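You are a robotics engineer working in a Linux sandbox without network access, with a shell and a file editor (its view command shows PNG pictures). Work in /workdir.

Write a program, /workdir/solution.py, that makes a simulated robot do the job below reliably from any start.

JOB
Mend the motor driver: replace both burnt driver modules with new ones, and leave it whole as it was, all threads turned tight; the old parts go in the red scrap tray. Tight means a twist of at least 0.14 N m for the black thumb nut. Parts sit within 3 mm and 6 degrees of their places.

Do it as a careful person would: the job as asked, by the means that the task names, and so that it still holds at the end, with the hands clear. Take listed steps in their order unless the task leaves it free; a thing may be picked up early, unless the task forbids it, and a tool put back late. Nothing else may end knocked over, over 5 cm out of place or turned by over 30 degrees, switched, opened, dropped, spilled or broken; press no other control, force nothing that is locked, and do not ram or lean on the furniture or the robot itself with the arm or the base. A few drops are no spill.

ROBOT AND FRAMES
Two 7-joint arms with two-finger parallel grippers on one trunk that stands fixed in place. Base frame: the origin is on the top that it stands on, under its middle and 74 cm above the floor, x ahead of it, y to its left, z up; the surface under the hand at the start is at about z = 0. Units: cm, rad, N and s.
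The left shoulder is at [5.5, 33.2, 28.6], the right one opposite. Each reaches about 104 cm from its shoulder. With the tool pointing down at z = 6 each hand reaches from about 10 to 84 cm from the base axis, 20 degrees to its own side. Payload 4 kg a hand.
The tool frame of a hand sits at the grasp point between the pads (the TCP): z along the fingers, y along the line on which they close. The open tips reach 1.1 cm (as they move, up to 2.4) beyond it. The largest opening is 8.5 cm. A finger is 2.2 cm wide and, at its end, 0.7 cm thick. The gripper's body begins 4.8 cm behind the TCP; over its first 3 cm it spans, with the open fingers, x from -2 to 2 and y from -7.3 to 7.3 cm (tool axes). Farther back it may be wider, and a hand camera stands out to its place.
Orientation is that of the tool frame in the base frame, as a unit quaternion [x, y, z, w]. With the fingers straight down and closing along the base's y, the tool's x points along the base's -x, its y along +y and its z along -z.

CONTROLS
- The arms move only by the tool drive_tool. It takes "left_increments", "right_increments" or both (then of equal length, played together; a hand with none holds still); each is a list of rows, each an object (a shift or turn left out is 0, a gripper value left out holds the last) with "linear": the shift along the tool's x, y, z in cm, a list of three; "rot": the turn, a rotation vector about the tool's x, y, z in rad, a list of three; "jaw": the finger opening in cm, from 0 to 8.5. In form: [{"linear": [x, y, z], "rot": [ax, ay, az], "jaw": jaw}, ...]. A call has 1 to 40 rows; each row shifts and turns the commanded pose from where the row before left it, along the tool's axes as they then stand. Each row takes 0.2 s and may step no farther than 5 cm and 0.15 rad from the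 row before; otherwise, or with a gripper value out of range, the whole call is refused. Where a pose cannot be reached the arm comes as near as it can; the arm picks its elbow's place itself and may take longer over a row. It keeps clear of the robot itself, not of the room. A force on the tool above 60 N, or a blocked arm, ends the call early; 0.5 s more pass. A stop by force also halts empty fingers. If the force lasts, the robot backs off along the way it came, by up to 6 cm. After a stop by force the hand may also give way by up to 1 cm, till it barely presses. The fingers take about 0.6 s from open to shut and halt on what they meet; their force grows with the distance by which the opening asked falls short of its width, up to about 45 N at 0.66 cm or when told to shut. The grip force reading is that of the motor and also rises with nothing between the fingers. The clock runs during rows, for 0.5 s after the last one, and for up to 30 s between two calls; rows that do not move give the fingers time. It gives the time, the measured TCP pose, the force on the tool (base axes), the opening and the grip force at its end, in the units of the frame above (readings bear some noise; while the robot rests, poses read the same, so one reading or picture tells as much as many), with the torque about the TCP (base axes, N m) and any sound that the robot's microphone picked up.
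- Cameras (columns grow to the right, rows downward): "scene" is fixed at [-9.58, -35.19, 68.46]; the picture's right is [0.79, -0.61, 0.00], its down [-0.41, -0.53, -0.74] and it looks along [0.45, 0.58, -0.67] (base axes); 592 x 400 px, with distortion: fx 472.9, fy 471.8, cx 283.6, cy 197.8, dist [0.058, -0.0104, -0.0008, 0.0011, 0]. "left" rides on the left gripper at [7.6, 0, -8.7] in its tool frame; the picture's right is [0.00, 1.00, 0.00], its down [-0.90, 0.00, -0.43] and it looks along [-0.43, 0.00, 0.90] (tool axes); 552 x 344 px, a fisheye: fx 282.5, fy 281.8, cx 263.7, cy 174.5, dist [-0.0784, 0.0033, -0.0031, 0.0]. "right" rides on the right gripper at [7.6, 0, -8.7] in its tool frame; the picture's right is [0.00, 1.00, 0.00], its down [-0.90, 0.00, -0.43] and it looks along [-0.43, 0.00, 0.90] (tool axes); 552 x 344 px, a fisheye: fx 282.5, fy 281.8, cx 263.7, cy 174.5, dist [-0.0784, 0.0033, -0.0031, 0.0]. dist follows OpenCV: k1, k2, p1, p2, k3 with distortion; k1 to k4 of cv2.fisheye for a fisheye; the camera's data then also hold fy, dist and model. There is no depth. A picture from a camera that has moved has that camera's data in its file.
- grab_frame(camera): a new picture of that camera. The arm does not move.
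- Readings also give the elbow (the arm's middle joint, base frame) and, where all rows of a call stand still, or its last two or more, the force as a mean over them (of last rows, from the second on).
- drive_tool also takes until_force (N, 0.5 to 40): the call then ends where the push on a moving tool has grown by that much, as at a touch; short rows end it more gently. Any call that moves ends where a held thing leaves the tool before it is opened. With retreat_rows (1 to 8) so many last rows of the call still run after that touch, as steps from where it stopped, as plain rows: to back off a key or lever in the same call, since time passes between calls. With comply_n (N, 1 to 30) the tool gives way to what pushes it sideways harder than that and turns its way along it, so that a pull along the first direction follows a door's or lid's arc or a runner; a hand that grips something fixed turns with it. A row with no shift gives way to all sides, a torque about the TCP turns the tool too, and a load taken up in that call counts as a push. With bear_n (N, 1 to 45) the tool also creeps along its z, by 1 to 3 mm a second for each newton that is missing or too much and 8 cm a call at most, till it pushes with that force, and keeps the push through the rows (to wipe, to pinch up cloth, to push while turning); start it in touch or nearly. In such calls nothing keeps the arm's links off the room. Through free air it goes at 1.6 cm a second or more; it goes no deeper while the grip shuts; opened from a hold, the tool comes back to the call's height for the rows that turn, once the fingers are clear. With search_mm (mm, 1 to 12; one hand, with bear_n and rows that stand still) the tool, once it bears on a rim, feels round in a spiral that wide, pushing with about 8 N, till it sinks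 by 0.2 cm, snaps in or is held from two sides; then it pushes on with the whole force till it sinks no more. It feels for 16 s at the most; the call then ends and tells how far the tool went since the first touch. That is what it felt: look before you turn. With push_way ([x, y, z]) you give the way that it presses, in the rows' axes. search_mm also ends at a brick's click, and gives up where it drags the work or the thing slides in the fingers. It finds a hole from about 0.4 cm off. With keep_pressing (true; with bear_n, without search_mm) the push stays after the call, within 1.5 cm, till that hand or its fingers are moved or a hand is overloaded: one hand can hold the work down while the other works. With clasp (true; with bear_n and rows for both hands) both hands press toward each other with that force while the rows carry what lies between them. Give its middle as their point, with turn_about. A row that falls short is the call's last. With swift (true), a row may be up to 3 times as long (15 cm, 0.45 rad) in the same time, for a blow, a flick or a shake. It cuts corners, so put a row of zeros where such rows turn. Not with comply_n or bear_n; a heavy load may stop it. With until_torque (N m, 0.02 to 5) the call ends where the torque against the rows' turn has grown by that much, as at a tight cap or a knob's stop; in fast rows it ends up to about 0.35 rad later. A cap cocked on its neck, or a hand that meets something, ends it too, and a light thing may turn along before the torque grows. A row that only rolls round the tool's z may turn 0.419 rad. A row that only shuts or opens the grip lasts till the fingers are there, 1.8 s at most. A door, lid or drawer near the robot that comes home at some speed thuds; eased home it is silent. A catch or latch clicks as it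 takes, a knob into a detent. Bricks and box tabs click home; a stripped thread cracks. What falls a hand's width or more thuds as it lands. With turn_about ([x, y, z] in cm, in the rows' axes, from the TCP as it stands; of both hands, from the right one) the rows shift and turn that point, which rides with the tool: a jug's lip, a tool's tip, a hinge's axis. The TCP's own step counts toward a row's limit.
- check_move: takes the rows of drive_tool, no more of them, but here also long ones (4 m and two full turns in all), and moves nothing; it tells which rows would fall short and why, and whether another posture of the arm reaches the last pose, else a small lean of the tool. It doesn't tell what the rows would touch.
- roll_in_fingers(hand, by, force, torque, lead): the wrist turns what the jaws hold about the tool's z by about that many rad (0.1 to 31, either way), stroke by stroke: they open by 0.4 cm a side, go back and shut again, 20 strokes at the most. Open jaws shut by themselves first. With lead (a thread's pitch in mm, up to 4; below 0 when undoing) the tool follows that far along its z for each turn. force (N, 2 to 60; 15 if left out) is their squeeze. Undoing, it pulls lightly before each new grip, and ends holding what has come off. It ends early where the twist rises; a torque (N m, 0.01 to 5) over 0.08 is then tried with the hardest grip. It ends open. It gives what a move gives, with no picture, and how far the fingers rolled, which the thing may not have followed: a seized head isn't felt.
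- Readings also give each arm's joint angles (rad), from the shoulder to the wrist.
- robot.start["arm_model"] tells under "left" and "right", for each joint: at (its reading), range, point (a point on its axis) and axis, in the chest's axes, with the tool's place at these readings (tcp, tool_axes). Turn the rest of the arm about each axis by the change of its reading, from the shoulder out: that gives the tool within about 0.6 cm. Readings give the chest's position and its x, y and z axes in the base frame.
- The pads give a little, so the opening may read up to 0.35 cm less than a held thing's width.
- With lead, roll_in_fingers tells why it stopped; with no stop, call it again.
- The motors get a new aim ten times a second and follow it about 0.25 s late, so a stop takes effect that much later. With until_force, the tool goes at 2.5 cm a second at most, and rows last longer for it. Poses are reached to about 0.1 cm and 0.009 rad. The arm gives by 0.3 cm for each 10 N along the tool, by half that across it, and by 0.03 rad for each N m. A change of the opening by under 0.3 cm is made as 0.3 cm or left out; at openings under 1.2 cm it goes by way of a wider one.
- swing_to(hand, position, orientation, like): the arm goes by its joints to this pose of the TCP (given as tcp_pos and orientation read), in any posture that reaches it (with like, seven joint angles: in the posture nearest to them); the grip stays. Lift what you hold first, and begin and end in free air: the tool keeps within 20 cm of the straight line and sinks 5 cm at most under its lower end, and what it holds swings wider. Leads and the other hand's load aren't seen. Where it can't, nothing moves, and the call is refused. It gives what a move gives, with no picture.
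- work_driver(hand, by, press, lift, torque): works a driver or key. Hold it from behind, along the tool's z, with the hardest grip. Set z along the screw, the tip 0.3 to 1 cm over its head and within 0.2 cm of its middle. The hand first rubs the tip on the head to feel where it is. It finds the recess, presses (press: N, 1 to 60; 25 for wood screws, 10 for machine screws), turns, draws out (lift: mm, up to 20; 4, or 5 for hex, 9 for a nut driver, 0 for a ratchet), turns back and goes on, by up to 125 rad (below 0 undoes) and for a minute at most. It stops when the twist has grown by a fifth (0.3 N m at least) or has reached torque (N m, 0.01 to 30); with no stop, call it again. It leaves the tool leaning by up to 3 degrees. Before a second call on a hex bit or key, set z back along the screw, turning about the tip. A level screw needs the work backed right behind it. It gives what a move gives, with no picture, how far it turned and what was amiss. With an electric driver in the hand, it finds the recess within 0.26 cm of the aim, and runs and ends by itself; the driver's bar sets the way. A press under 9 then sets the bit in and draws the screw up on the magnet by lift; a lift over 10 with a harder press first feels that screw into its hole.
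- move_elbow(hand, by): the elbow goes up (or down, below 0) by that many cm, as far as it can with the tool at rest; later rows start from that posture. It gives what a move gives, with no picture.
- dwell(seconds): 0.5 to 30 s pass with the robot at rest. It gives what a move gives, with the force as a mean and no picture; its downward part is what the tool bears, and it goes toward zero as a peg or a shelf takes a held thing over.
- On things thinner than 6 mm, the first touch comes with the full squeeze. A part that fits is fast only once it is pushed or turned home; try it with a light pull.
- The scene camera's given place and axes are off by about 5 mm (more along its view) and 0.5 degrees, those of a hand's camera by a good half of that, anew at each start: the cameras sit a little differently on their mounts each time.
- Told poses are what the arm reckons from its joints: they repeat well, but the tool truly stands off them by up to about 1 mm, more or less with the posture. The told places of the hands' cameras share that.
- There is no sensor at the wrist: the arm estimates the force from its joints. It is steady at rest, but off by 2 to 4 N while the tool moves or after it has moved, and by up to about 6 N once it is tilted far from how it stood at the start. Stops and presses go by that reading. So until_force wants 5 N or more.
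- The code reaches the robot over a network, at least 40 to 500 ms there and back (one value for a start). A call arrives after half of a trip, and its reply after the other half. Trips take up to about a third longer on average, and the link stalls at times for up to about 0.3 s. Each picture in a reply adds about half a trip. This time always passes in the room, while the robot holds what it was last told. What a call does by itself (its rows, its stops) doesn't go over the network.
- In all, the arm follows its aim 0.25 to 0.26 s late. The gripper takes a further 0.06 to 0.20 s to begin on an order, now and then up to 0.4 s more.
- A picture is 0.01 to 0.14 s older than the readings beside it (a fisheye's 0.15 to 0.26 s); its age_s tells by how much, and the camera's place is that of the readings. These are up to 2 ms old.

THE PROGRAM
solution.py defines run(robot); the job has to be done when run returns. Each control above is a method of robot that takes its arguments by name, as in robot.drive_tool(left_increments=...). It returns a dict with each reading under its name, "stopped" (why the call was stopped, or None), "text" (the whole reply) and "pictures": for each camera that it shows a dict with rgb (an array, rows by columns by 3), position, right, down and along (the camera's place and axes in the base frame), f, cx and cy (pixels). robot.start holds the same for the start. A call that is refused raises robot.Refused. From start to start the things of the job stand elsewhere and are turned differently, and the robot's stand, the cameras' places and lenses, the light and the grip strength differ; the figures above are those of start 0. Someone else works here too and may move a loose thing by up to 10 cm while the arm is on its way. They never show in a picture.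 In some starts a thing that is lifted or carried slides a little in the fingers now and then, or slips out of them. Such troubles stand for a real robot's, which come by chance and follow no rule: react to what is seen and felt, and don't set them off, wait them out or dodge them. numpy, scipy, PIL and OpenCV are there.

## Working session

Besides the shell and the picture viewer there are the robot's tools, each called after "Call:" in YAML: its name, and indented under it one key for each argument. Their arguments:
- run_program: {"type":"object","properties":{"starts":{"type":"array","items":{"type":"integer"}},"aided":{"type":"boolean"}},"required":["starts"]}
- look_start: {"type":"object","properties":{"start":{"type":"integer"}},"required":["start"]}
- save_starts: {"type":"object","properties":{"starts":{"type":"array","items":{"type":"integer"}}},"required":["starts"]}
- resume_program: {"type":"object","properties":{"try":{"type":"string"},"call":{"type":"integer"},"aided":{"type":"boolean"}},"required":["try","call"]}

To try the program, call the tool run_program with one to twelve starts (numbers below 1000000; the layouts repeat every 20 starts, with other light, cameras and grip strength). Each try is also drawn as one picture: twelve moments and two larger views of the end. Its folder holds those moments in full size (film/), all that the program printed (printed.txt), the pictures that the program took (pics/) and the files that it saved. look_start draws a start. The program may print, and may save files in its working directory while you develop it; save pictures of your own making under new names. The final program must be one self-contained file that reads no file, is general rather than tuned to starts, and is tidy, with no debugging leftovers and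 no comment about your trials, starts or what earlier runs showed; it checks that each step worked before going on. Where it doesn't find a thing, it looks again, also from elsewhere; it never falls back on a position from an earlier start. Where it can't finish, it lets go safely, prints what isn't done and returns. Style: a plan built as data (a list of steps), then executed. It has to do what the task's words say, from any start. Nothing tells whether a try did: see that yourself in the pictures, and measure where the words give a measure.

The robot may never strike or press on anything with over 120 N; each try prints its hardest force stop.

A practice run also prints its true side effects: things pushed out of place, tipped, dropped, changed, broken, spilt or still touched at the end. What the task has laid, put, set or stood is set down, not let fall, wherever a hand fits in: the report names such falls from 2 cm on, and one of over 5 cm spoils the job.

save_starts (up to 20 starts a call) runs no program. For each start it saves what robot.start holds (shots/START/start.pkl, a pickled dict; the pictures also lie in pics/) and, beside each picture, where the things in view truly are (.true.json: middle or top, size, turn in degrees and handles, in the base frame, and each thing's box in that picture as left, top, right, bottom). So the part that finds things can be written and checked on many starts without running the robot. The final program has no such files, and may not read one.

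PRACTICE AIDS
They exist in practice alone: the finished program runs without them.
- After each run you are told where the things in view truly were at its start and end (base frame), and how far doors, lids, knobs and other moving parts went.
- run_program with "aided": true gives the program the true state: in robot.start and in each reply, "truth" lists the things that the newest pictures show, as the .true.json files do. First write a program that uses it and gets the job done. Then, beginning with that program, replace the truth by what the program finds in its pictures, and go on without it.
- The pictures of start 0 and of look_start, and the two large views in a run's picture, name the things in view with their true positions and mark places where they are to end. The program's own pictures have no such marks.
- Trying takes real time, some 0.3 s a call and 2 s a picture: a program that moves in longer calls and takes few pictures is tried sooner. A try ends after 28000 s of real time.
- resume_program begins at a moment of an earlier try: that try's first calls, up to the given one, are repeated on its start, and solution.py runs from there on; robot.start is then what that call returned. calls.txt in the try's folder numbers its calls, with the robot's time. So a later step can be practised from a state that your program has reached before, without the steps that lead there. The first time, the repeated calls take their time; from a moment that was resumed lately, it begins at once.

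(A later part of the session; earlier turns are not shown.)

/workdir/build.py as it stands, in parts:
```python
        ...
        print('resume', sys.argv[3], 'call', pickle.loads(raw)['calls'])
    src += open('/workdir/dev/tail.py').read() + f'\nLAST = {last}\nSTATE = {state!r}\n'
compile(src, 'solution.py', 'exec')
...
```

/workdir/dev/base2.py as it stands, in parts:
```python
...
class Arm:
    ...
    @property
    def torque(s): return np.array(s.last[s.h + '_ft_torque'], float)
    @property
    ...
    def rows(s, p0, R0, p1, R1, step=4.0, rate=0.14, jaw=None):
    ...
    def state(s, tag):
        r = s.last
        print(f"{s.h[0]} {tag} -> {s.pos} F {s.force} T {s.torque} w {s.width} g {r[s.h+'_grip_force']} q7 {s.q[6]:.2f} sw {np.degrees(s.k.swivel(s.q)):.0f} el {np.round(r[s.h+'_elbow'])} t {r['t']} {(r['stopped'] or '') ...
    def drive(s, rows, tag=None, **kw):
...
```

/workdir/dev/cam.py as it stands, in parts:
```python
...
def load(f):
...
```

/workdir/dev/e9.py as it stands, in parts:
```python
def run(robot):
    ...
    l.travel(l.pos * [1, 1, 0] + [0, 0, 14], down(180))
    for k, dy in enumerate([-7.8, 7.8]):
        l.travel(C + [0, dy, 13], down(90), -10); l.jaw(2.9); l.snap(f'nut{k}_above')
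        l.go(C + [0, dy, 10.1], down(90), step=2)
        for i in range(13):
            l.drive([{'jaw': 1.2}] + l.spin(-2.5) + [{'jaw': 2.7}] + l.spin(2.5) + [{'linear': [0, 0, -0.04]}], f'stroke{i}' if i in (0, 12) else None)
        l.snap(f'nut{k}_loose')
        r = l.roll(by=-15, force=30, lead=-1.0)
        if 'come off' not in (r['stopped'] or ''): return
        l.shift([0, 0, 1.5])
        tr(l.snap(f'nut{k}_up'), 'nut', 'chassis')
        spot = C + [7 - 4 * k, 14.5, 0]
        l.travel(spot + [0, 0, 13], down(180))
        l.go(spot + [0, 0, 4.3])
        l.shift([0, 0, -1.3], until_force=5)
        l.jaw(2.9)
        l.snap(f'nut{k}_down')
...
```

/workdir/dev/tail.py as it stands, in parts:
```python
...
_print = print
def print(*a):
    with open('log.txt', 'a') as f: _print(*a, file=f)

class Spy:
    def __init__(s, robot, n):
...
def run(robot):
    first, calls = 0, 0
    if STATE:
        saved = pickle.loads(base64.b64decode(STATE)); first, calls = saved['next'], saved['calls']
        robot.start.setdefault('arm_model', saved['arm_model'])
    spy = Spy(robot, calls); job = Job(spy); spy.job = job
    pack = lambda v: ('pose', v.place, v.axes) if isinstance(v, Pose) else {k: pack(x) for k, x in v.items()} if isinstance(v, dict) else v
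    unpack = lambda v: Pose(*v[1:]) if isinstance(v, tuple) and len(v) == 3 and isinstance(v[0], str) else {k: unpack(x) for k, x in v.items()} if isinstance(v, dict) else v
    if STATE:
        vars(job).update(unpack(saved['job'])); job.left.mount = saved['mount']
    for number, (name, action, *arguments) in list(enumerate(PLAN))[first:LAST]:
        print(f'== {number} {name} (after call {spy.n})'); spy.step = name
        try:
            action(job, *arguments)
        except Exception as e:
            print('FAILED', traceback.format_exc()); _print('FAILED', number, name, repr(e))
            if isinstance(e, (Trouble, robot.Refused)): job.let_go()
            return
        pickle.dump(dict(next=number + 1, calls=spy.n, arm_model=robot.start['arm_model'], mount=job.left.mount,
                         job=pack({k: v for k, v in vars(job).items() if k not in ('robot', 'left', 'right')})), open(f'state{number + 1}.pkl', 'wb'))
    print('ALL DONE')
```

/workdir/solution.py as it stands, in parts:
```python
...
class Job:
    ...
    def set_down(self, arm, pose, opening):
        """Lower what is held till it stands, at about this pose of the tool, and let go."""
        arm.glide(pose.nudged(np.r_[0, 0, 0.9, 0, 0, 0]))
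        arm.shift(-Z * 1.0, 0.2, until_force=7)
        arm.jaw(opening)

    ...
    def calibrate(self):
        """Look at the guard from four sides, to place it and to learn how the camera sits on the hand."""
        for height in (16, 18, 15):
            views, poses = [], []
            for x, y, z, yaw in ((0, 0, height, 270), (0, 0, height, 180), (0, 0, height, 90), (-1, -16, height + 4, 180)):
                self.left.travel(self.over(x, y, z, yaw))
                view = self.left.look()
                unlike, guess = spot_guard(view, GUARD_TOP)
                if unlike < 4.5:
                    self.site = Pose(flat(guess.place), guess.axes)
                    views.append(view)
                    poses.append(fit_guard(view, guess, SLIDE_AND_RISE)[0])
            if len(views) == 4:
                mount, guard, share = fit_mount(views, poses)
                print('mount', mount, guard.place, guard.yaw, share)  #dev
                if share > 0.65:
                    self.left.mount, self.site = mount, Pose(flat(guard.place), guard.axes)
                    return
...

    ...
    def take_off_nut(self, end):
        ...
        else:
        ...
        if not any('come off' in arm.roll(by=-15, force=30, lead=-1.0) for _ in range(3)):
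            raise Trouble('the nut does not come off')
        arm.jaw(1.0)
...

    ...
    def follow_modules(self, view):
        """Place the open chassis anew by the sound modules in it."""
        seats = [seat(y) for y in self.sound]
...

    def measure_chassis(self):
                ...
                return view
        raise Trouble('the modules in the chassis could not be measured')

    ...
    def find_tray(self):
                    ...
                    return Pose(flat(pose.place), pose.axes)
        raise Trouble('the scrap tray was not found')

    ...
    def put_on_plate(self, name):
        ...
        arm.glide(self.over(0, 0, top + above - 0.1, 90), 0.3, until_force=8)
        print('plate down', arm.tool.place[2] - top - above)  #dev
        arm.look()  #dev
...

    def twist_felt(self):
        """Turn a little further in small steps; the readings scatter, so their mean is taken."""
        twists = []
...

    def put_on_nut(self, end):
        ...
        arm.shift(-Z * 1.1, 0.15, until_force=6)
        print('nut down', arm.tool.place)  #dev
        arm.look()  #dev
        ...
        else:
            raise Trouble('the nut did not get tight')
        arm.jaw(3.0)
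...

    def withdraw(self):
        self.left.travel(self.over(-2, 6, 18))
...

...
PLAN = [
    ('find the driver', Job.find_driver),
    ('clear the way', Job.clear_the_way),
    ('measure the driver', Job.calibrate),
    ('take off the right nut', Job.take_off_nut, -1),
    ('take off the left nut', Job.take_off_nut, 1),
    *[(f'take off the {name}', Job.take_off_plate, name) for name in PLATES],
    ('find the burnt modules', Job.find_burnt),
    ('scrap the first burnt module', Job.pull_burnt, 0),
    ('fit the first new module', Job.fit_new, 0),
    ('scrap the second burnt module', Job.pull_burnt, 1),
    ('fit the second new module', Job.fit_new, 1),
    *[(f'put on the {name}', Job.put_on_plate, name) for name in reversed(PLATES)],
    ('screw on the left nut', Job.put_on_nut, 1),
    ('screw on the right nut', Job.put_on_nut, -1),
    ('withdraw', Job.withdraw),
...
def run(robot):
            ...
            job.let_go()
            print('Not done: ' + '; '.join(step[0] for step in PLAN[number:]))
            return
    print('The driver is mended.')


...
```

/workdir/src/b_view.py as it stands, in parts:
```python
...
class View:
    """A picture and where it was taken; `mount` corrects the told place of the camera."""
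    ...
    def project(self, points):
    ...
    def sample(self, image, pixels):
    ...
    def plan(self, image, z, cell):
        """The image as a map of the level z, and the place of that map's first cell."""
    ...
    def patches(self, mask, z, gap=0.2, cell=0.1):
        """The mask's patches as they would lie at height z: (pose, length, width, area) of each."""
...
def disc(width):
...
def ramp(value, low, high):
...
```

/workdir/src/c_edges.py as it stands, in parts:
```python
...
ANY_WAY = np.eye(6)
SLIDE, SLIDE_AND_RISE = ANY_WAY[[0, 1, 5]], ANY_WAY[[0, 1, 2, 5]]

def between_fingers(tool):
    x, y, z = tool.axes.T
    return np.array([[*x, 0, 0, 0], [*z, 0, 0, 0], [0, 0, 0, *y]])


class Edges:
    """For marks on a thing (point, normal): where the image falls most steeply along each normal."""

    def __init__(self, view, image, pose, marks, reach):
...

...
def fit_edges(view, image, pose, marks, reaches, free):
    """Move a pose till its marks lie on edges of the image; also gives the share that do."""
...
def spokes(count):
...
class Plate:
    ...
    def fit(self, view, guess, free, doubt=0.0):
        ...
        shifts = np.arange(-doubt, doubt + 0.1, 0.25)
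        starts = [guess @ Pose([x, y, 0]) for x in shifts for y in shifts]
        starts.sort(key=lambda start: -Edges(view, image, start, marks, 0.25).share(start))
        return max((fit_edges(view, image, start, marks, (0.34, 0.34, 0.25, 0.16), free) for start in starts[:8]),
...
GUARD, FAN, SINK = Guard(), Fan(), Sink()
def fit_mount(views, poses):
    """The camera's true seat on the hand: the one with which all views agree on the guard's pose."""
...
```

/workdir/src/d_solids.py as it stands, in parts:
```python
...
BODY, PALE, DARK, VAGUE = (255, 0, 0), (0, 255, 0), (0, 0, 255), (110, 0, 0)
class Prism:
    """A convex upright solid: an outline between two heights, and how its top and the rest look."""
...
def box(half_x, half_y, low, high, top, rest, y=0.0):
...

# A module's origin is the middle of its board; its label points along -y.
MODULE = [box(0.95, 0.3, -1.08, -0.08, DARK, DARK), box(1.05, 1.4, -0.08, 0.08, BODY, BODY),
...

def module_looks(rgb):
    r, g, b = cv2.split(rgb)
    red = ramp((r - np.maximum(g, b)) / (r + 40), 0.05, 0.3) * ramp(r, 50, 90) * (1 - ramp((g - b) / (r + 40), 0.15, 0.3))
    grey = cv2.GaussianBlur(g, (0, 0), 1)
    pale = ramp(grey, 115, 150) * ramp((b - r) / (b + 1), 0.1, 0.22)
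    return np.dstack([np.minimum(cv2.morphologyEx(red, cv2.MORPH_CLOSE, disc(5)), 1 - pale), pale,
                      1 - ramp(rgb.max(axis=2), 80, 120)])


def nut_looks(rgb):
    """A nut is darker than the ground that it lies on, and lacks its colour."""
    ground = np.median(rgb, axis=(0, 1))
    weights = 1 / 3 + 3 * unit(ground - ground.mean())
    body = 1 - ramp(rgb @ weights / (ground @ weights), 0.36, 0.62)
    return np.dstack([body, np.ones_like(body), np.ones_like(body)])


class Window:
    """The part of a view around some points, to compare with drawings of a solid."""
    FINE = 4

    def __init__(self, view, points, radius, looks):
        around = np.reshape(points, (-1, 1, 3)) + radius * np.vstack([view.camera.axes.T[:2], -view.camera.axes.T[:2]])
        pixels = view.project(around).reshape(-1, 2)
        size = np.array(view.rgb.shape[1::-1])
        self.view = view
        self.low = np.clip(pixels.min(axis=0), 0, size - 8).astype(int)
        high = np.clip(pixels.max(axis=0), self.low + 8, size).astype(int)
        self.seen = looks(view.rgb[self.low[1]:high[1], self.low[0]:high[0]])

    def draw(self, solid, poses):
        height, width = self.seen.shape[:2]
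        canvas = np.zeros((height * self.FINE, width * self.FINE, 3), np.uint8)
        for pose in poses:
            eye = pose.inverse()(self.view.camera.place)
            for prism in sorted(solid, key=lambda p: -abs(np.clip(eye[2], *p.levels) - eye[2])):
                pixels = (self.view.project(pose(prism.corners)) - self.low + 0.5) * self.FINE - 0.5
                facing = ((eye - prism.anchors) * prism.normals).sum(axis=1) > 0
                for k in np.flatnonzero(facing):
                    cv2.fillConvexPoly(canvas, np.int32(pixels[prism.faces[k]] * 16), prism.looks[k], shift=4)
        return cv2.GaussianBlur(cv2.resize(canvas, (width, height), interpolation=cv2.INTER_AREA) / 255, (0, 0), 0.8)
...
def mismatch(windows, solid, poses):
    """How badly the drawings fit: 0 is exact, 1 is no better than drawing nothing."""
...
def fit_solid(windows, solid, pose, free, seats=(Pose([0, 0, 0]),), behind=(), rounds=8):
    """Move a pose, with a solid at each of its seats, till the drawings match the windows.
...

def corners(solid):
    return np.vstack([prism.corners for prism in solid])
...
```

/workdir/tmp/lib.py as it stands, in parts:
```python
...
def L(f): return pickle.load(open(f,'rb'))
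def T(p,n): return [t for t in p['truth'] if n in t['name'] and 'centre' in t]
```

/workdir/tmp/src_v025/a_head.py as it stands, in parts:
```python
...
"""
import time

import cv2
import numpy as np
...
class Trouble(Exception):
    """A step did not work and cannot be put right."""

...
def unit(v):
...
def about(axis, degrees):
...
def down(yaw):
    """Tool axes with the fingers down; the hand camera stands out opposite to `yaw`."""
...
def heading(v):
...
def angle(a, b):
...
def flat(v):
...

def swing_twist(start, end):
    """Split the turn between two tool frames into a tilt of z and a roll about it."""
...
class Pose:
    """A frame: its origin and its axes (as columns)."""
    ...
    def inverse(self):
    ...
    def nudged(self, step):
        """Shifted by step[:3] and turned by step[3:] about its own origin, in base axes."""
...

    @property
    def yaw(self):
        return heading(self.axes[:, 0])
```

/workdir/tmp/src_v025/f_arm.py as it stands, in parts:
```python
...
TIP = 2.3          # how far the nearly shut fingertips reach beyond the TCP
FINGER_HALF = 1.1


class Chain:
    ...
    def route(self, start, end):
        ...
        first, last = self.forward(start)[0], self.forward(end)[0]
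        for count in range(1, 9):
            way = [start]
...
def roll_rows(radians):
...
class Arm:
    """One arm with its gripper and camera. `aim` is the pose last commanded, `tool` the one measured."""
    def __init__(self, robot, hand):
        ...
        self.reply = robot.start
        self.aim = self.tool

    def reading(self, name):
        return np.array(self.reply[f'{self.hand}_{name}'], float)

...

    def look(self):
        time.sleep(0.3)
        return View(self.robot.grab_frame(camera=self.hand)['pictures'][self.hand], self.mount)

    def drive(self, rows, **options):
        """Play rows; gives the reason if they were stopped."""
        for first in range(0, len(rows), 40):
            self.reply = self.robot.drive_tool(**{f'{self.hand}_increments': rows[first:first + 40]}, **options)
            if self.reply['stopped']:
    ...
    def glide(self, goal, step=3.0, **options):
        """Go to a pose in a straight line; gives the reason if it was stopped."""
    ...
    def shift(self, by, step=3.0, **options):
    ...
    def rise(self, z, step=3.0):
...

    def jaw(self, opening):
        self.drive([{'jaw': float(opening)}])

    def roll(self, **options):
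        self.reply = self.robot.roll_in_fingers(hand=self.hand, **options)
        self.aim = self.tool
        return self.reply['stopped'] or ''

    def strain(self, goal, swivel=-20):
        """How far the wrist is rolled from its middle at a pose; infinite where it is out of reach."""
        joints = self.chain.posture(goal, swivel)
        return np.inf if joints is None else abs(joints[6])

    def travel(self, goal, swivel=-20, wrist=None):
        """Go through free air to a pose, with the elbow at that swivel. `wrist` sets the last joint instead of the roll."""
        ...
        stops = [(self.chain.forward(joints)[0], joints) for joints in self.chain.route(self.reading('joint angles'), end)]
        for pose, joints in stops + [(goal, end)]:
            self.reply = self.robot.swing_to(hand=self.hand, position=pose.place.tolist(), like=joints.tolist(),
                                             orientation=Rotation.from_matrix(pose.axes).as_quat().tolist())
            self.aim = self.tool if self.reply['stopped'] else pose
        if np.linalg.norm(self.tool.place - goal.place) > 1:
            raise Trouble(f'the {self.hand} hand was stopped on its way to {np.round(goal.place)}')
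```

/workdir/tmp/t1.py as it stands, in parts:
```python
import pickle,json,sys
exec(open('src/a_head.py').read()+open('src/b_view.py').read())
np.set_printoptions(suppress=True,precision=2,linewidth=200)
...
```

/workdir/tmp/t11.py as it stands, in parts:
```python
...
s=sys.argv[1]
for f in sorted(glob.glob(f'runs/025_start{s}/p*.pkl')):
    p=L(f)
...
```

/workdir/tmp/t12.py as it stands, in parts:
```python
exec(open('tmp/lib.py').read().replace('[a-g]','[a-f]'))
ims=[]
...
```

View /workdir/tmp/m.png

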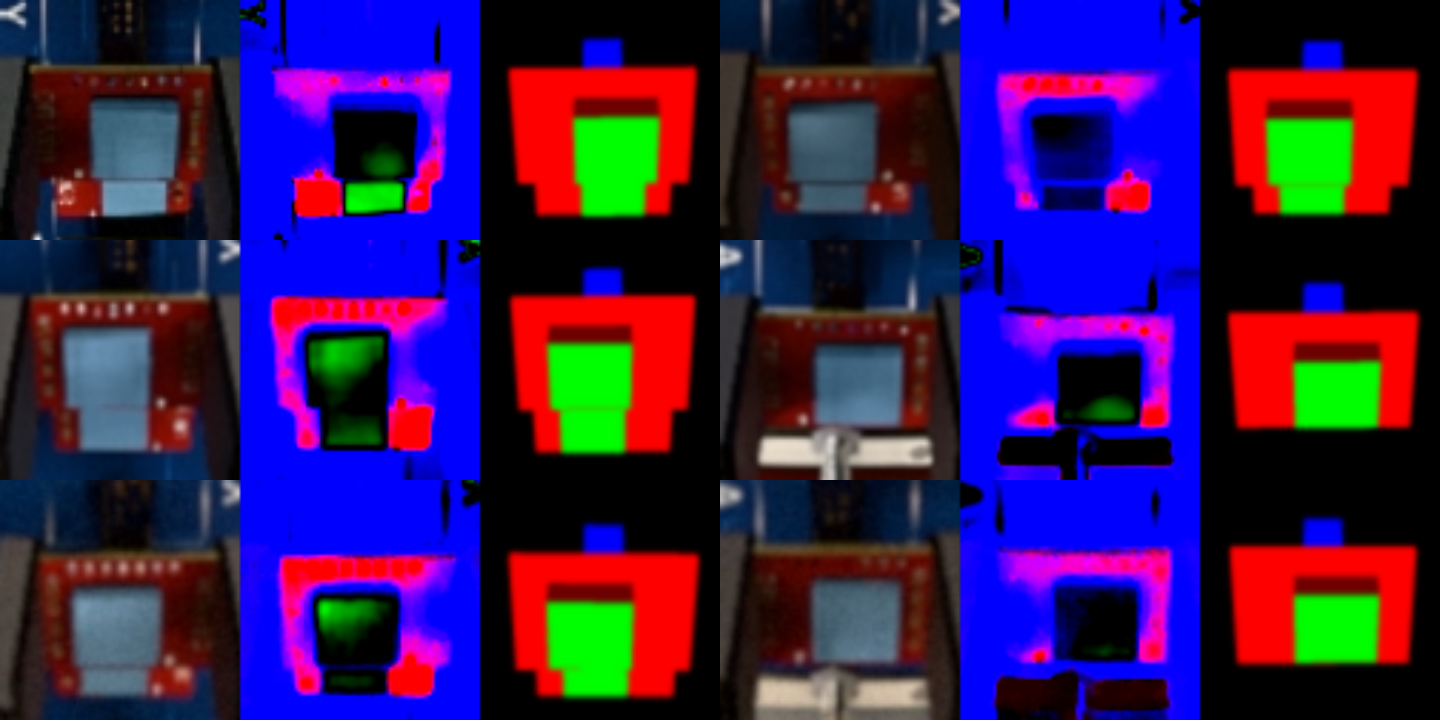

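```bash
cd /workdir && python3 - <<'E'
a=open('src/a_head.py').read()
a=a.replace('import time\n','import time\nfrom collections import namedtuple\n').replace('"""A step did not work and cannot be put right."""','"""A step did not work."""')
a=a.replace('''def swing_twist(''','''def apart(a, b):
    """Distance of two places, seen from above."""
    return np.hypot(a[0] - b[0], a[1] - b[1])


def swing_twist(''')
a=a.replace('''    @property
    def yaw(self):
        return heading(self.axes[:, 0])
''','''    def raised(self, by):
        return Pose(self.place + Z * by, self.axes)

    def at(self, z):
        return self.raised(z - self.place[2])

    @property
    def yaw(self):
        return heading(self.axes[:, 0])

    @property
    def tilt(self):
        return angle(self.axes[:, 2], Z)
''')
open('src/a_head.py','w').write(a)

c=open('src/c_edges.py').read()
i=c.index('\n\ndef between_fingers'); j=c.index('\n\nclass Edges')
c=c[:i]+c[j:]
c=c.replace('''        starts = [guess @ Pose([x, y, 0]) for x in shifts for y in shifts]
''','''        starts = [guess.nudged(np.array([x, y, z, 0, 0, 0])) for x in shifts for y in shifts
                  for z in (shifts[::3] if free[:, 2].any() else [0])]
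''')
open('src/c_edges.py','w').write(c)

d=open('src/d_solids.py').read()
i=d.index('# A module\'s origin'); j=d.index('class Window')
d=d[:i]+d[j:]
d=d[:d.index('def corners')]+'''def module_looks(rgb):
    r, g, b = cv2.split(rgb)
    red = ramp((r - np.maximum(g, b)) / (r + 40), 0.05, 0.3) * ramp(r, 50, 90) * (1 - ramp((g - b) / (r + 40), 0.15, 0.3))
    grey = cv2.GaussianBlur(g, (0, 0), 1)
    pale = ramp(grey, 115, 150) * ramp((b - r) / (b + 1), 0.1, 0.22)
    return np.dstack([np.minimum(cv2.morphologyEx(red, cv2.MORPH_CLOSE, disc(5)), 1 - pale), pale,
                      1 - ramp(rgb.max(axis=2), 80, 120)])


def dark_looks(rgb):
    """A dark part is darker than the ground that it lies on, and lacks its colour."""
    ground = np.median(rgb, axis=(0, 1))
    weights = 1 / 3 + 3 * unit(ground - ground.mean())
    body = 1 - ramp(rgb @ weights / (ground @ weights), 0.36, 0.62)
    return np.dstack([body, np.ones_like(body), np.ones_like(body)])


def red_mask(view):
    return module_looks(view.rgb)[..., 0] > 0.5


def dark_mask(view):
    smooth = cv2.GaussianBlur(view.rgb, (0, 0), 1)
    dark = (smooth.max(axis=2) < 85) & (np.ptp(smooth, axis=2) < 12 + 0.25 * smooth.max(axis=2))
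    return cv2.morphologyEx(dark.astype(np.uint8), cv2.MORPH_OPEN, disc(5))


# A way to hold a part: the line on which the fingers close, its width there, the middle and half length
# of the strip that they touch, and how far their tips may pass that middle.
Hold = namedtuple('Hold', 'axis width middle half depth')


class Kind:
    """A kind of small part: its shape, how it looks, how it can lie, and how it can be held."""

    def __init__(self, name, solid, looks, mask, rests, fitting_holds, other_holds=()):
        self.name, self.solid, self.looks, self.mask, self.rests = name, solid, looks, mask, rests
        self.fitting_holds, self.holds = fitting_holds, [*other_holds, *fitting_holds]
        self.corners = np.vstack([prism.corners for prism in solid])

    def lowest(self, pose):
        return pose(self.corners)[:, 2].min()

    def spots(self, view):
        """Where things of this colour and size show, if they lie on the bench."""
        return [pose.place for pose, length, width, area in view.patches(self.mask(view), 1.6)
                if length < 5.5 and width > 0.7 and area > 1.0]

    def fit(self, views, guess, free, behind=()):
        windows = [Window(view, guess.place, 2.1, self.looks) for view in views]
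        return fit_solid(windows, self.solid, guess, free, behind=behind)

    def fit_resting(self, views, place):
        """Find which way the part lies: try each of its ways of resting at each heading."""
        windows, fits = [Window(view, place, 2.4, self.looks) for view in views], []
        for rest in self.rests:
            starts = [Pose(place, about(Z, yaw) @ rest) for yaw in range(0, 360, 20)]
            starts.sort(key=lambda pose: mismatch(windows, self.solid, [pose]))
            fits += [fit_solid(windows, self.solid, pose, SLIDE_AND_RISE) for pose in starts[:4]]
        return min(fits, key=lambda fit: fit[1])


def module_solid(plug, pad, pad_sides):
    """A module's origin is the middle of its board; its label points along -y."""
    return [box(0.95, 0.3, -1.08, -0.08, plug, plug), box(1.05, 1.4, -0.08, 0.08, BODY, BODY),
            box(0.63, 0.63, 0.08, 0.55, pad, pad_sides, y=0.2)]


MODULE_RESTS = [about(X, a) for a in (0, 42, -42, 180)] + [about(Y, a) for a in (84, -84)]
BY_ENDS, BY_SIDES = Hold(Y, 2.8, 0 * Z, 0.9 * X, 0.85), Hold(X, 2.1, 0 * Z, 0.9 * Y, 1.0)
BY_PAD = [Hold(axis, 1.26, np.array([0, 0.2, 0.35]), 0.6 * along, 0.2) for axis, along in ((X, Y), (Y, X))]
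NEW = Kind('new module', module_solid(DARK, PALE, VAGUE), module_looks, red_mask, MODULE_RESTS, [BY_ENDS], [BY_SIDES, *BY_PAD])
BURNT = Kind('burnt module', module_solid(BODY, BODY, BODY), dark_looks, dark_mask, MODULE_RESTS, [BY_ENDS, BY_SIDES])
NUT = Kind('nut', [Prism([0.95 * spoke[:2] for spoke in spokes(24)], -0.7, 0.7, BODY, BODY)], dark_looks, dark_mask,
           [about(X, 0), about(X, 90)], [Hold(spoke, 1.9, 0 * Z, 0.5 * Z, 1.0) for spoke in spokes(8)[:4]])


def meeting(eye, spot, other_eye, other_spot):
    """Where two lines of sight come closest, and how close."""
    ways = np.array([spot - eye, other_eye - other_spot]).T
    first, second = np.linalg.lstsq(ways, other_eye - eye, rcond=None)[0] * ways
    return None
'''
d=d[:d.index('def meeting')]+'''def meeting(eyes, spots):
    """Where two lines of sight come closest, and how close."""
    ways = np.array(spots) - eyes
    reaches = np.linalg.lstsq((ways * [[1], [-1]]).T, eyes[1] - eyes[0], rcond=None)[0]
    first, second = eyes + ways * reaches[:, None]
    return (first + second) / 2, np.linalg.norm(first - second)


def nut_slide(view, tool, depth):
    """How deep in the fingers a held nut hangs now, by the two arcs of its outline that show between them."""
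    marks = [(0.95 * spoke - 0.7 * Z * np.sign(spoke[0]), -spoke) for spoke in spokes(48) if abs(spoke[0]) > 0.8]
    upright = tool.axes @ about(X, 180)
    fits = [fit_edges(view, view.rgb.max(axis=2), Pose(tool([0, 0, depth + slid]), upright), marks, (0.3, 0.2), ANY_WAY[[2]])
            for slid in (0, 0.3, 0.6, 0.9)]
    nut, share = max(fits, key=lambda fit: fit[1])
    return tool.place[2] - nut.place[2] if share > 0.4 else depth
'''
open('src/d_solids.py','w').write(d)

f=open('src/f_arm.py').read()
f=f.replace("FINGER_HALF = 1.1\n","FINGER_HALF, FINGER_THICK = 1.1, 0.7\nCOLUMNS = [(0, 0), (5.5, 33.2), (5.5, -33.2)]   # where the robot stands on the bench\n")
f=f.replace("for count in range(1, 9):","for count in range(1 + int(abs(end[6] - start[6]) / 2.4), 9):")
f=f.replace('''        self.aim = self.tool

    def reading''','''        self.aim = self.tool
        self.holds = None      # width of what is held

    def reading''')
f=f.replace('''    def look(self):''','''    def note(self, reply):
        """Take in a reply; the fingers go on shutting if what they held is gone."""
        self.reply = reply
        if self.holds and self.width < self.holds - 0.5:
            self.holds, self.aim = None, self.tool
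            raise Trouble('it slipped out of the fingers')

    def look(self):''')
f=f.replace("self.reply = self.robot.drive_tool(**{f'{self.hand}_increments': rows[first:first + 40]}, **options)","self.note(self.robot.drive_tool(**{f'{self.hand}_increments': rows[first:first + 40]}, **options))")
f=f.replace('''    def jaw(self, opening):
        self.drive([{'jaw': float(opening)}])
''','''    def jaw(self, opening):
        self.holds = None
        self.drive([{'jaw': float(opening)}])

    def grip(self, width):
        self.jaw(max(0, width - 1))
        if abs(self.width - width) > 0.35:
            self.jaw(width + 1)
            raise Trouble('the grip missed')
        self.holds = width
''')
f=f.replace('''        return np.inf if joints is None else abs(joints[6])''','''        if joints is None or min(apart(goal([7.6, 0, -8.7]), column) for column in COLUMNS) < 11:
            return np.inf
        return abs(joints[6])''')
i=f.index("        for pose, joints in stops + [(goal, end)]:")
f=f[:i]+'''        for pose, joints in stops + [(goal, end)]:
            try:
                self.note(self.robot.swing_to(hand=self.hand, position=pose.place.tolist(), like=joints.tolist(),
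                                              orientation=Rotation.from_matrix(pose.axes).as_quat().tolist()))
                self.aim = self.tool if self.reply['stopped'] else pose
            except self.robot.Refused:
                print('swing refused', pose.place, joints)  #dev
                self.glide(pose)
        if np.linalg.norm(self.tool.place - goal.place) > 1 or np.abs(self.tool.axes - goal.axes).max() > 0.1:
            self.aim = self.tool
            raise Trouble(f'the {self.hand} hand was stopped on its way to {np.round(goal.place)}')
'''
open('src/f_arm.py','w').write(f)
E
cat > src/g_job.py <<'E'


# ---------------------------------------------------------------- the job

# Places are in the frame of the chassis: its middle at table height, y along its studs.
CRUISE, CARRY = 11.6, 13.0         # TCP heights at which the fingers, and what they hold, clear everything
BOARD_TOP, MAT_TOP = 1.0, 1.2
FLOORS = (0, BOARD_TOP, MAT_TOP, GUARD.top)
STUD_Y, STUD_TOP = 7.8, 8.3
NUT_STARTED = 8.7                  # height of a nut's middle when it sits on the first thread
SOCKETS = (4.5, 1.5, -1.5, -4.5)
SEATED, PAD_TOP = 3.08, 3.66       # heights of a seated module's origin and top
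HOLDERS = [(-7.5, -15.7), (-7.5, -21.7)]
PILE = (9.3, 2.0)
NUT_SPOTS = {-1: (7.0, 15.0), 1: (3.0, 15.0)}
TURNING_SPOT = (-9.3, -7.0)
LOOKOUTS = [(-8, -19), (-8, -4), (-10, -32), (2, -16), (-14, -14), (2, 0), (0, 14), (-10, 12)]
FEELING = [0 * X] + [radius * spoke for radius in (0.14, 0.28) for spoke in spokes(6)]


def seat(y):
    return Pose([0, y, SEATED], about(Z, -90))


class Job:
    def __init__(self, robot):
        self.robot = robot
        self.left, self.right = Arm(robot, 'left'), Arm(robot, 'right')
        self.site = None       # pose of the chassis, which has some play in its nest
        self.board = None      # the same frame, fixed to the board that carries the nest
        self.tray = None
        self.plates = {}       # where each plate was last seen or put
        self.nuts = {}         # the same for each nut that is off its stud
        self.burnt = []        # sockets of the burnt modules
        self.sound = []        # sockets that hold a sound module
        self.pulled = []       # sockets whose burnt module is out
        self.hint = None       # where the part in work was last seen or held

    def over(self, x, y, z=CRUISE, yaw=180):
        return self.site @ Pose([x, y, z], down(yaw))

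    # ------------------------------------------------------------ handling

    def take(self, arm, grip, opening, width):
        """Come down the last bit to a grip and shut the fingers on that width."""
        arm.jaw(opening)
        arm.glide(grip @ Pose([0, 0, -2.2]))
        arm.glide(grip, 0.45, until_force=12)
        if (grip.place - arm.tool.place) @ grip.axes[:, 2] > 0.35:
            raise Trouble('the fingers met something')
        arm.grip(width)

    def set_down(self, arm, pose, opening):
        """Lower what is held till it stands, at about this pose of the tool, and let go."""
        arm.glide(pose.raised(1.3))
        arm.shift(-Z * 3.5, 0.2, until_force=7)
        arm.jaw(opening)

    def let_go(self):
        """Put down what is held, and take both hands up and apart."""
        for arm in (self.left, self.right):
            arm.drive([{}])
            arm.aim = arm.tool
            if arm.holds:
                arm.shift(-Z * arm.tool.place[2], 0.3, until_force=7)
            if arm.holds or (arm.width > 1 and arm.reading('grip_force') > 10):
                arm.jaw(min(8.5, arm.width + 1))
            if arm.tool.place[2] < CARRY - 0.5:
                self.hint = self.hint if arm.width > 2 and self.hint is not None else arm.tool.place
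                arm.rise(CARRY)
        if self.site is not None:
            self.park_right()

    def room(self, grip, opening):
        """How far the open fingertips at a grip stay from the bench and from what stands on it."""
        tips = grip([[x, side * y, TIP] for x in np.linspace(-1, 1, 5) * FINGER_HALF
                     for y in (opening / 2, opening / 2 + FINGER_THICK) for side in (-1, 1)])
        blocks = [(self.board @ Pose([0, 2, BOARD_TOP]), (12, 28)), (self.site.at(2.0), (5.6, 10))]
        blocks += [(self.board @ Pose([x, y, 1.7]), (0.7, 1.3)) for x, y in HOLDERS]
        blocks += [(self.tray.at(2.9), (4.7, 5.7))] if self.tray else []
        clear = tips[:, 2]
        for top, half in blocks:
            local = top.inverse()(tips)
            clear = np.minimum(clear, np.maximum(local[:, 2], (np.abs(local[:, :2]) - half).max(axis=1)))
        return clear.min()

    # ------------------------------------------------------------ loose small parts

    def is_loose(self, kind, place):
        """Tells a loose part from what belongs where it is."""
        x, y, z = self.site.inverse()(place)
        fixtures = [self.site([0, y, 0]) for y in SOCKETS if y in self.sound or y not in self.pulled] * int(z < 5)
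        if kind is not NEW:
            fixtures += [self.board([*holder, 0]) for holder in HOLDERS] + self.others
        in_tray = self.tray and (np.abs(self.tray.inverse()(place)[:2]) < (4.7, 5.7)).all()
        return (-26 < x < 20 and -42 < y < 30 and -1 < z < 10 and not in_tray
                and all(apart(place, fixture) > 1.2 for fixture in fixtures))

    def measure(self, kind, near):
        """Look at a place from two sides; gives the pose of the part that lies there, or None."""
        views = []
        for yaw in (180, 115):
            self.left.travel(Pose(near, down(yaw)).at(CRUISE))
            views.append(self.left.look())
            if not any(apart(spot, near) < 7 for spot in kind.spots(views[-1])):
                return None
        eyes = np.array([view.camera.place for view in views])
        first, second = (kind.spots(view) for view in views)
        meetings = [meeting(eyes, (a, b)) for a in first for b in second]
        places = [place for place, gap in meetings if gap < 0.8 and apart(place, near) < 5 and self.is_loose(kind, place)]
        for place in sorted(places, key=lambda place: apart(place, near))[:3]:
            pose, wrong = kind.fit_resting(views, place)
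            bottom = kind.lowest(pose)
            print(kind.name, place, pose.place, pose.yaw, pose.tilt, bottom, wrong)  #dev
            if wrong < 0.4:
                floor = min(FLOORS, key=lambda z: abs(z - bottom))
                return pose.raised(floor - bottom) if abs(floor - bottom) < 0.2 else pose
        return None

    def find(self, kind, *hints):
        """The pose of a loose part: it is looked for at the hinted places, then all over the bench."""
        def places():
            yield from (hint for hint in hints if hint is not None)
            for x, y in LOOKOUTS:
                self.left.travel(self.over(x, y, 18))
                spots = [spot for spot in kind.spots(self.left.look()) if self.is_loose(kind, spot)]
                yield from sorted(spots, key=lambda spot: -spot[1])

        self.left.jaw(8.5)
        tried = []
        for place in places():
            if all(apart(place, other) > 2 for other in tried) and self.left.strain(Pose(place, down(180)).at(CRUISE)) < 3:
                tried.append(place)
                pose = self.measure(kind, place)
                if pose is not None:
                    self.hint = pose.place
                    return pose
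        raise Trouble(f'the {kind.name} was not found')

    def ways_to_hold(self, part, holds):
        """Each hold that closes on a level line, with the upright tool's axes for it."""
        lines = [(hold, part.axes @ hold.axis) for hold in holds]
        return [(hold, down(heading(line) + side)) for hold, line in lines for side in (90, -90) if abs(line[2]) < 0.2]

    def plan_grip(self, kind, part, hold, upright, leans=(0, 0)):
        """The best grip with the tool at the first lean, if the part is to be set down at the second; and its worth."""
        axes = upright @ about(Y, leans[0])
        touched = part(hold.middle + np.linspace(-1, 1, 11)[:, None] * hold.half)
        later = axes @ about(Y, -leans[1]) @ -Z
        floor = (part(kind.corners) @ later).min()

        def worth(grip):
            x, _, z = grip.inverse()(touched).T
            cover = ramp(FINGER_HALF - np.abs(x), -0.1, 0.2) * ramp(TIP - z, 0, 0.85)
            tips = grip([[-FINGER_HALF, 0, TIP], [FINGER_HALF, 0, TIP]])
            clear = min(self.room(grip, hold.width + 0.8), (tips @ later).min() - floor)
            return cover.mean() - 10 * max(0, 0.15 - clear) - 0.1 * abs(x.mean())

        grip = max((Pose(part(hold.middle), axes) @ Pose([x, 0, hold.depth - less - TIP])
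                    for x in np.linspace(-0.6, 0.6, 9) for less in np.arange(0, 1.2, 0.05)), key=worth)
        return grip, worth(grip) - 0.02 * self.left.strain(grip @ Pose([0, 0, -4.5])) ** 2

    def pick(self, kind, part, hold, grip):
        """Pick a part up, looking once more on the way; gives its pose in the tool."""
        arm, held, near = self.left, grip.inverse() @ part, grip @ Pose([0, 0, -4.5])
        arm.travel(near.at(max(CRUISE, near.place[2])))
        arm.jaw(hold.width + 0.8)
        arm.glide(near)
        seen, wrong = kind.fit([arm.look()], part, SLIDE)
        print('again', seen.place, seen.yaw, wrong)  #dev
        if wrong > 0.45 or apart(seen.place, part.place) > 0.6:
            raise Trouble(f'the {kind.name} is no longer where it was')
        self.take(arm, seen @ held.inverse(), hold.width + 0.8, hold.width)
        return held

    def rearrange(self, kind, part):
        """Carry a part to a free spot, turning it toward upright by leaning the hand away from the chassis."""
        arm, spot, up = self.left, self.board([*TURNING_SPOT, BOARD_TOP]), part.axes[:, 2]
        plans = []
        for hold, upright in self.ways_to_hold(part, kind.holds):
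            tilt = np.degrees(np.arctan2(up @ upright[:, 0], up[2]))
            ready = apart(part.place, spot) < 2 and upright[:, 0] @ self.board.axes[:, 1] < -0.95 and not -150 < tilt < 50
            if ready:
                leans, yaw = (max(-42, -0.4 * abs(tilt)), min(60, 0.6 * abs(tilt))), 270
            elif abs(tilt) < 50:
                leans, yaw = (0, tilt), 270 if tilt > 0 else 90
            else:
                leans, yaw = (0, 0), 90 if tilt > 0 else 270
            grip, worth = self.plan_grip(kind, part, hold, upright, leans)
            plans.append((worth + ready + 0.2 * (hold is BY_SIDES), hold, grip, down(yaw) @ about(Y, leans[1])))
            print('  option', hold.width, tilt, leans, (grip.inverse() @ part).place, worth)  #dev
        _, hold, grip, axes = max(plans, key=lambda plan: plan[0])
        held = self.pick(kind, part, hold, grip)
        end = Pose([0, 0, 0], self.board.axes @ axes)
        end = Pose(spot - flat(end(held.place)) - Z * kind.lowest(end @ held), end.axes)
        height = 9 if self.site.inverse()(part.place)[0] < -7 else CARRY
        arm.rise(height)
        arm.travel(end.at(height))
        self.set_down(arm, end, hold.width + 1.2)
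        self.hint = spot
        arm.glide(arm.aim @ Pose([0, 0, -3.5]))
        arm.rise(CRUISE)

    def fetch(self, kind, *hints):
        """Find a part and pick it up, upright and held as it is fitted; gives its pose in the tool."""
        for _ in range(7):
            part = self.find(kind, *hints)
            if part.tilt < 10:
                (grip, worth), hold = max(((self.plan_grip(kind, part, hold, upright), hold)
                                           for hold, upright in self.ways_to_hold(part, kind.fitting_holds)),
                                          key=lambda plan: plan[0][1])
                print('  grip', (grip.inverse() @ part).place, worth)  #dev
                if worth > 0.35:
                    return self.pick(kind, part, hold, grip)
            self.rearrange(kind, part)
            hints = [self.hint]
        raise Trouble(f'the {kind.name} could not be stood upright')

    # ------------------------------------------------------------ getting ready

    def find_driver(self):
        views = [View(picture) for picture in self.robot.start['pictures'].values()]
        for y in (15, 0, -15, 30):
            pose, score = max((GUARD.spot(view, GUARD.top) for view in views), key=lambda spot: spot[1])
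            if score > 0.7:
                self.site = pose.at(0)
                return
            self.left.travel(Pose([28, y, 22], about(Y, -20) @ down(180)))
            views = [self.left.look()]
        raise Trouble('no yellow fan guard is in sight')

    def park_right(self):
        self.right.rise(CRUISE)
        self.right.travel(Pose([30, -50, 19], down(0)), 5, wrist=0)

    def clear_the_way(self):
        x, y, _ = self.site.place
        here = self.right.tool.place
        self.right.travel(Pose([min(here[0], x), here[1], 21], down(0)), -5, wrist=0)
        self.park_right()
        here = self.left.tool.place
        self.left.travel(Pose([min(here[0], x), min(here[1], y + 12), 21], down(180)))

    def calibrate(self):
        """Look at the guard from four sides, to place it and to learn how the camera sits on the hand."""
        views, poses = [], []
        for x, y, z, yaw in ((0, 0, 16, 270), (0, 0, 16, 180), (0, 0, 16, 90), (-1, -16, 20, 180)):
            self.left.travel(self.over(x, y, z, yaw))
            views.append(self.left.look())
            guess, score = GUARD.spot(views[-1], GUARD.top)
            if score < 0.6:
                raise Trouble('the fan guard is out of sight')
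            poses.append(GUARD.fit(views[-1], guess, SLIDE_AND_RISE, 0.75)[0])
            self.site = guess.at(0)
        mount, guard, share = fit_mount(views, poses)
        print('mount', mount, guard.place, guard.yaw, share)  #dev
        if share < 0.65:
            raise Trouble('the views of the fan guard do not agree')
        self.left.mount, self.site, self.board = mount, guard.at(0), guard.at(0)
        self.plates = {plate.name: guard.at(plate.top) for plate in (GUARD, FAN, SINK)}

    # ------------------------------------------------------------ nuts

    def follow_guard(self, view):
        """Place the closed chassis anew by the guard that lies on it."""
        guard, share = GUARD.fit(view, self.site.at(GUARD.top), SLIDE, 0.25)
        print('guard', guard.place, guard.yaw, share)  #dev
        if share > 0.6:
            self.site = guard.at(0)

    def spin(self, pairs, way):
        """Turn a free-running nut by pairs of 2 rad strokes, following its thread."""
        stroke = [{'jaw': 1.0}, *roll_rows(2 * way), {'jaw': 2.7}, *roll_rows(-2 * way), {'linear': [0, 0, 0.025 * way]}]
        for _ in range(pairs):
            self.left.drive(2 * stroke)

    def unscrew(self, end):
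        """Undo a nut; ends holding it, and gives its pose in the tool."""
        arm = self.left
        arm.travel(self.over(0, end * STUD_Y, CARRY, 90), -10)
        self.follow_guard(arm.look())
        self.take(arm, self.over(0, end * STUD_Y, 10.15, 90), 3.0, 1.95)
        arm.jaw(2.7)
        self.spin(8, -1)
        if not any('come off' in arm.roll(by=-15, force=30, lead=-1.0) for _ in range(3)):
            raise Trouble('the nut does not come off')
        self.nuts[end] = self.hint = self.site([0, end * STUD_Y, NUT_STARTED])
        arm.grip(1.9)
        return Pose([0, 0, arm.tool.place[2] - NUT_STARTED - 0.05])

    def take_off_nut(self, end):
        arm, spot = self.left, self.board([*NUT_SPOTS[end], MAT_TOP + 0.7])
        self.others = [place for other, place in self.nuts.items() if other != end]
        held = self.fetch(NUT, self.hint, spot) if end in self.nuts else self.unscrew(end)
        arm.rise(CARRY)
        arm.look()  #dev
        arm.travel(self.over(*NUT_SPOTS[end], CARRY))
        self.set_down(arm, Pose(spot, arm.aim.axes) @ Pose(-held.place), 3.0)
        arm.rise(CRUISE)
        self.nuts[end] = self.find(NUT, spot).place

    def start_nut(self, end):
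        """Set a nut on its stud, feeling round if it stands on the stud's end."""
        arm = self.left
        self.others = [place for other, place in self.nuts.items() if other != end]
        held = self.fetch(NUT, self.hint, self.nuts[end])
        arm.rise(CARRY)
        arm.travel(self.over(0, end * STUD_Y, CARRY), -45)
        self.follow_guard(arm.look())
        for offset in FEELING:
            above = self.over(*(end * STUD_Y * Y + offset)[:2], 0) @ Pose(-flat(held.place))
            arm.glide(above.at(STUD_TOP + 1.9 + held.place[2]), 1.0)
            depth = nut_slide(arm.look(), arm.tool, held.place[2])
            arm.glide(above.at(NUT_STARTED - 0.3 + depth), 0.15, until_force=6)
            print('nut down', offset, depth, arm.tool.place[2] - depth)  #dev
            if arm.tool.place[2] - depth < NUT_STARTED + 0.13:
                arm.jaw(2.7)
                arm.glide(above.at(NUT_STARTED + 1.75))
                del self.nuts[end]
                return
            arm.shift(Z * 0.6)
        arm.rise(CARRY)
        arm.travel(Pose(self.nuts[end], arm.aim.axes).at(CARRY))
        raise Trouble('the nut does not go onto its stud')

    def twist_felt(self):
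        """Turn a little further in small steps; the readings scatter, so their mean is taken."""
        twists = []
        for _ in range(10):
            self.left.drive([{'rot': [0, 0, 0.035]}, {}])
            twists.append(self.left.reading('ft_torque')[2])
        print('twists', np.array(twists), np.mean(twists), self.left.width)  #dev
        return np.mean(twists)

    def put_on_nut(self, end):
        arm = self.left
        if end in self.nuts:
            self.start_nut(end)
            if 'twist' not in arm.roll(by=5, force=30, lead=0.8, torque=0.2):
                arm.travel(Pose(arm.tool.place, down(270)), -45, wrist=-0.8)
                self.spin(7, 1)
                arm.jaw(1.0)  #dev
                self.twist_felt()  #dev
        else:
            arm.travel(self.over(0, end * STUD_Y, CARRY, 270), -45, wrist=-0.8)
            self.take(arm, arm.aim.at(10.15), 3.0, 1.95)
            arm.jaw(2.7)
        for _ in range(5):
            if 'twist' in arm.roll(by=12, force=30, lead=0.8, torque=0.22):
                arm.travel(self.over(0, end * STUD_Y, 10.1, 270), -30, wrist=-0.5)
                arm.jaw(0)
                if self.twist_felt() > 0.17:
                    arm.jaw(3.0)
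                    arm.rise(CARRY)
                    arm.look()  #dev
                    return
        raise Trouble('the nut did not get tight')

    # ------------------------------------------------------------ plates

    def above_plate(self, pose):
        hovers = [pose.at(max(CRUISE, pose.place[2] + 4)) @ Pose([0, 0, 0], down(yaw)) for yaw in (90, 270)]
        return hovers[0] if self.left.strain(hovers[0]) < 2.6 else hovers[1]

    def find_plate(self, plate):
        """The pose of a plate: it is looked for where it should be, then all over the bench."""
        def best_spot(view):
            return max((plate.spot(view, z) for z in (BOARD_TOP + plate.thickness, 5, 8)), key=lambda spot: spot[1])[0]

        def guesses():
            yield self.plates[plate.name]
            for x, y in [(-3, 0), *LOOKOUTS]:
                self.left.travel(self.over(x, y, 20))
                guess = best_spot(self.left.look())
                if apart(guess.place, self.site.place) < 28:
                    yield guess

        self.left.jaw(8.5)
        for guess in guesses():
            self.left.travel(self.above_plate(Pose(guess.place, about(Z, guess.yaw))))
            view = self.left.look()
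            for start, free in ((guess, SLIDE_AND_RISE), (None, SLIDE_AND_RISE), (None, ANY_WAY)):
                pose, share = plate.fit(view, start or best_spot(view), free, 0.75)
                print(plate.name, pose.place, pose.yaw, pose.tilt, share)  #dev
                if share > 0.85:
                    level = min((plate.top, plate.piled), key=lambda z: abs(z - pose.place[2]))
                    self.plates[plate.name] = pose.at(level) if abs(level - pose.place[2]) < 0.2 else pose
                    return self.plates[plate.name]
        raise Trouble(f'the {plate.name} was not found')

    def lift_plate(self, plate, pose):
        """Lift a plate by its sides till it clears the studs; gives its pose in the tool."""
        arm = self.left
        grip = pose @ Pose(Z * (TIP + 0.1 - plate.thickness), down(90 if arm.aim.axes[:, 0] @ pose.axes[:, 1] < 0 else 270))
        self.take(arm, grip, 5.6, 4.4)
        arm.rise(STUD_TOP + 1.7 + TIP + 0.1, 1.0)
        return grip.inverse() @ pose

    def carry_plate(self, plate, held, goal):
        """Carry a plate over its goal; gives its pose in the tool as it is then seen."""
        arm = self.left
        arm.glide((goal @ held.inverse()).at(arm.aim.place[2]), 2.0)
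        view = arm.look()
        for free in (SLIDE_AND_RISE, ANY_WAY):
            pose, share = plate.fit(view, arm.tool @ held, free, 0.75)
            print('in hand', held.place, (arm.tool.inverse() @ pose).place, pose.yaw, pose.tilt, share)  #dev
            if share > 0.7:
                return arm.tool.inverse() @ pose
        return held

    def take_off_plate(self, plate):
        arm, goal = self.left, self.board @ Pose([*PILE, plate.piled])
        pose = self.find_plate(plate)
        if apart(pose.place, goal.place) > 1 or pose.tilt > 5:
            held = self.carry_plate(plate, self.lift_plate(plate, pose), goal)
            self.plates[plate.name] = goal
            self.set_down(arm, goal @ held.inverse(), 5.6)
            arm.rise(CRUISE)
            if apart(self.find_plate(plate).place, goal.place) > 1:
                raise Trouble(f'the {plate.name} does not lie where it was put')

    def sits_on_studs(self, plate, pose):
        return apart(pose.place, self.site.place) < 0.4 and abs(pose.place[2] - plate.top) < 0.25 and pose.tilt < 3

    def put_on_plate(self, plate):
        arm = self.left
        pose = self.find_plate(plate)
        if not self.sits_on_studs(plate, pose):
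            held = self.carry_plate(plate, self.lift_plate(plate, pose), self.site)
            for offset in FEELING:
                goal = self.site @ Pose(offset[[1, 0, 2]] + Z * plate.top) @ held.inverse()
                above = goal.raised(STUD_TOP + 0.8 + plate.thickness - plate.top)
                arm.rise(above.place[2], 1.0)
                arm.glide(above, 0.5)
                arm.glide(goal.raised(-0.15), 0.3, until_force=8)
                print('plate down', offset, arm.tool.place[2] - goal.place[2])  #dev
                if arm.tool.place[2] < goal.place[2] + 0.4:
                    break
            else:
                arm.rise(above.place[2] + 1, 1.0)
                arm.glide((pose @ held.inverse()).at(arm.aim.place[2]), 2.0)
                raise Trouble(f'the {plate.name} does not go onto the studs')
            arm.jaw(5.6)
            self.plates[plate.name] = self.site.at(plate.top)
            arm.rise(CRUISE)
            pose = self.find_plate(plate)
            if not self.sits_on_studs(plate, pose):
                raise Trouble(f'the {plate.name} does not sit flat on the studs')
        self.site = Pose(flat(pose.place), about(Z, pose.yaw))

    # ------------------------------------------------------------ modules

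    def seats(self):
        return [seat(y) for y in self.sound]

    def measure_chassis(self):
        """Place the open chassis anew by the sound modules in it."""
        for x, yaw in ((-2, 180), (-4, 180), (0, 150), (0, 210)):
            self.left.travel(self.over(x, 0, CRUISE + 0.5, yaw))
            view = self.left.look()
            windows = [Window(view, self.site(each.place), 1.7, module_looks) for each in self.seats()]
            site, wrong = fit_solid(windows, NEW.solid, self.site, SLIDE, self.seats())
            print('site', site.place, site.yaw, wrong)  #dev
            if wrong < 0.35:
                self.site = site
                return view
        raise Trouble('the modules in the chassis could not be measured')

    def find_burnt(self):
        """A sound module carries a pale blue pad."""
        self.left.jaw(5.6)
        for x in (-2, -4, 0):
            self.left.travel(self.over(x, 0, CRUISE + 0.5))
            view = self.left.look()
            pads = np.array([[(0.2 + dx, y + dy, PAD_TOP) for dx in (-0.4, 0.4) for dy in (-0.4, 0.4)] for y in SOCKETS])
            blue = view.sample(view.rgb, view.project(self.site(pads)))[..., 2].mean(axis=1)
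            print('pads', blue)  #dev
            self.burnt = [y for y, level in zip(SOCKETS, blue) if level < 0.5 * blue.max()]
            self.sound = [y for y in SOCKETS if y not in self.burnt]
            if len(self.burnt) == 2:
                return
        raise Trouble('two burnt modules do not show')

    def find_tray(self, arm):
        """Place the scrap tray; gives the view that showed it."""
        last = [self.site.inverse()(self.tray.place)[:2] - (3, 0)] if self.tray else []
        for x, y in last + [(1, -17), (1, -26), (-6, -17), (4, -8), (-8, -28)]:
            arm.travel(self.over(x, y, 16), -20 if arm is self.left else -5)
            view = arm.look()
            for pose, length, width, _ in view.patches(red_mask(view), 2.9):
                if 10 < length < 14.5 and 8 < width < 12:
                    print('tray', pose.place, pose.yaw, length, width)  #dev
                    self.tray = pose.at(0)
                    return view
        raise Trouble('the scrap tray was not found')

    def pull(self, y):
        """One hand holds the chassis down by the next module inward while the other pulls; gives the puller."""
        side = int(np.sign(y))
        puller, holder = (self.left, self.right) if side > 0 else (self.right, self.left)
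        self.measure_chassis()
        yaw = {self.left: 270, self.right: 90}
        hold = about(Y, 8) @ about(X, 37 * side) @ down(yaw[holder])
        hold = self.site @ Pose([0.2, y - 3.3 * side, PAD_TOP], hold) @ Pose([-FINGER_HALF, 0, -TIP - 0.05])
        grip = self.site @ Pose([0, y, 2.45], about(X, -12 * side) @ down(yaw[puller])) @ Pose([0, 0, -TIP])
        self.left.travel(self.over(0, 12, 14, 270))
        self.right.travel(self.over(0, -22, 16, 90), -5)
        holder.jaw(0)
        holder.travel(hold.raised(7), -5)
        holder.shift(-Z * 6.6)
        holder.drive([{}] * 3, bear_n=30, push_way=(-hold.axes[2]).tolist(), keep_pressing=True)
        puller.travel(Pose(grip.place + [0, 2 * side, 7], grip.axes), -10)
        self.take(puller, grip, 3.8, 2.8)
        puller.shift(Z * 2.0, 0.15)
        puller.look()  #dev
        self.pulled.append(y)
        puller.shift(np.array([0, side, 6.5]))
        puller.shift(np.array([0, 6.0 * side, 0]))
        holder.shift(Z * 8)
        holder.aim = holder.tool
        if holder is self.right:
            self.park_right()
        else:
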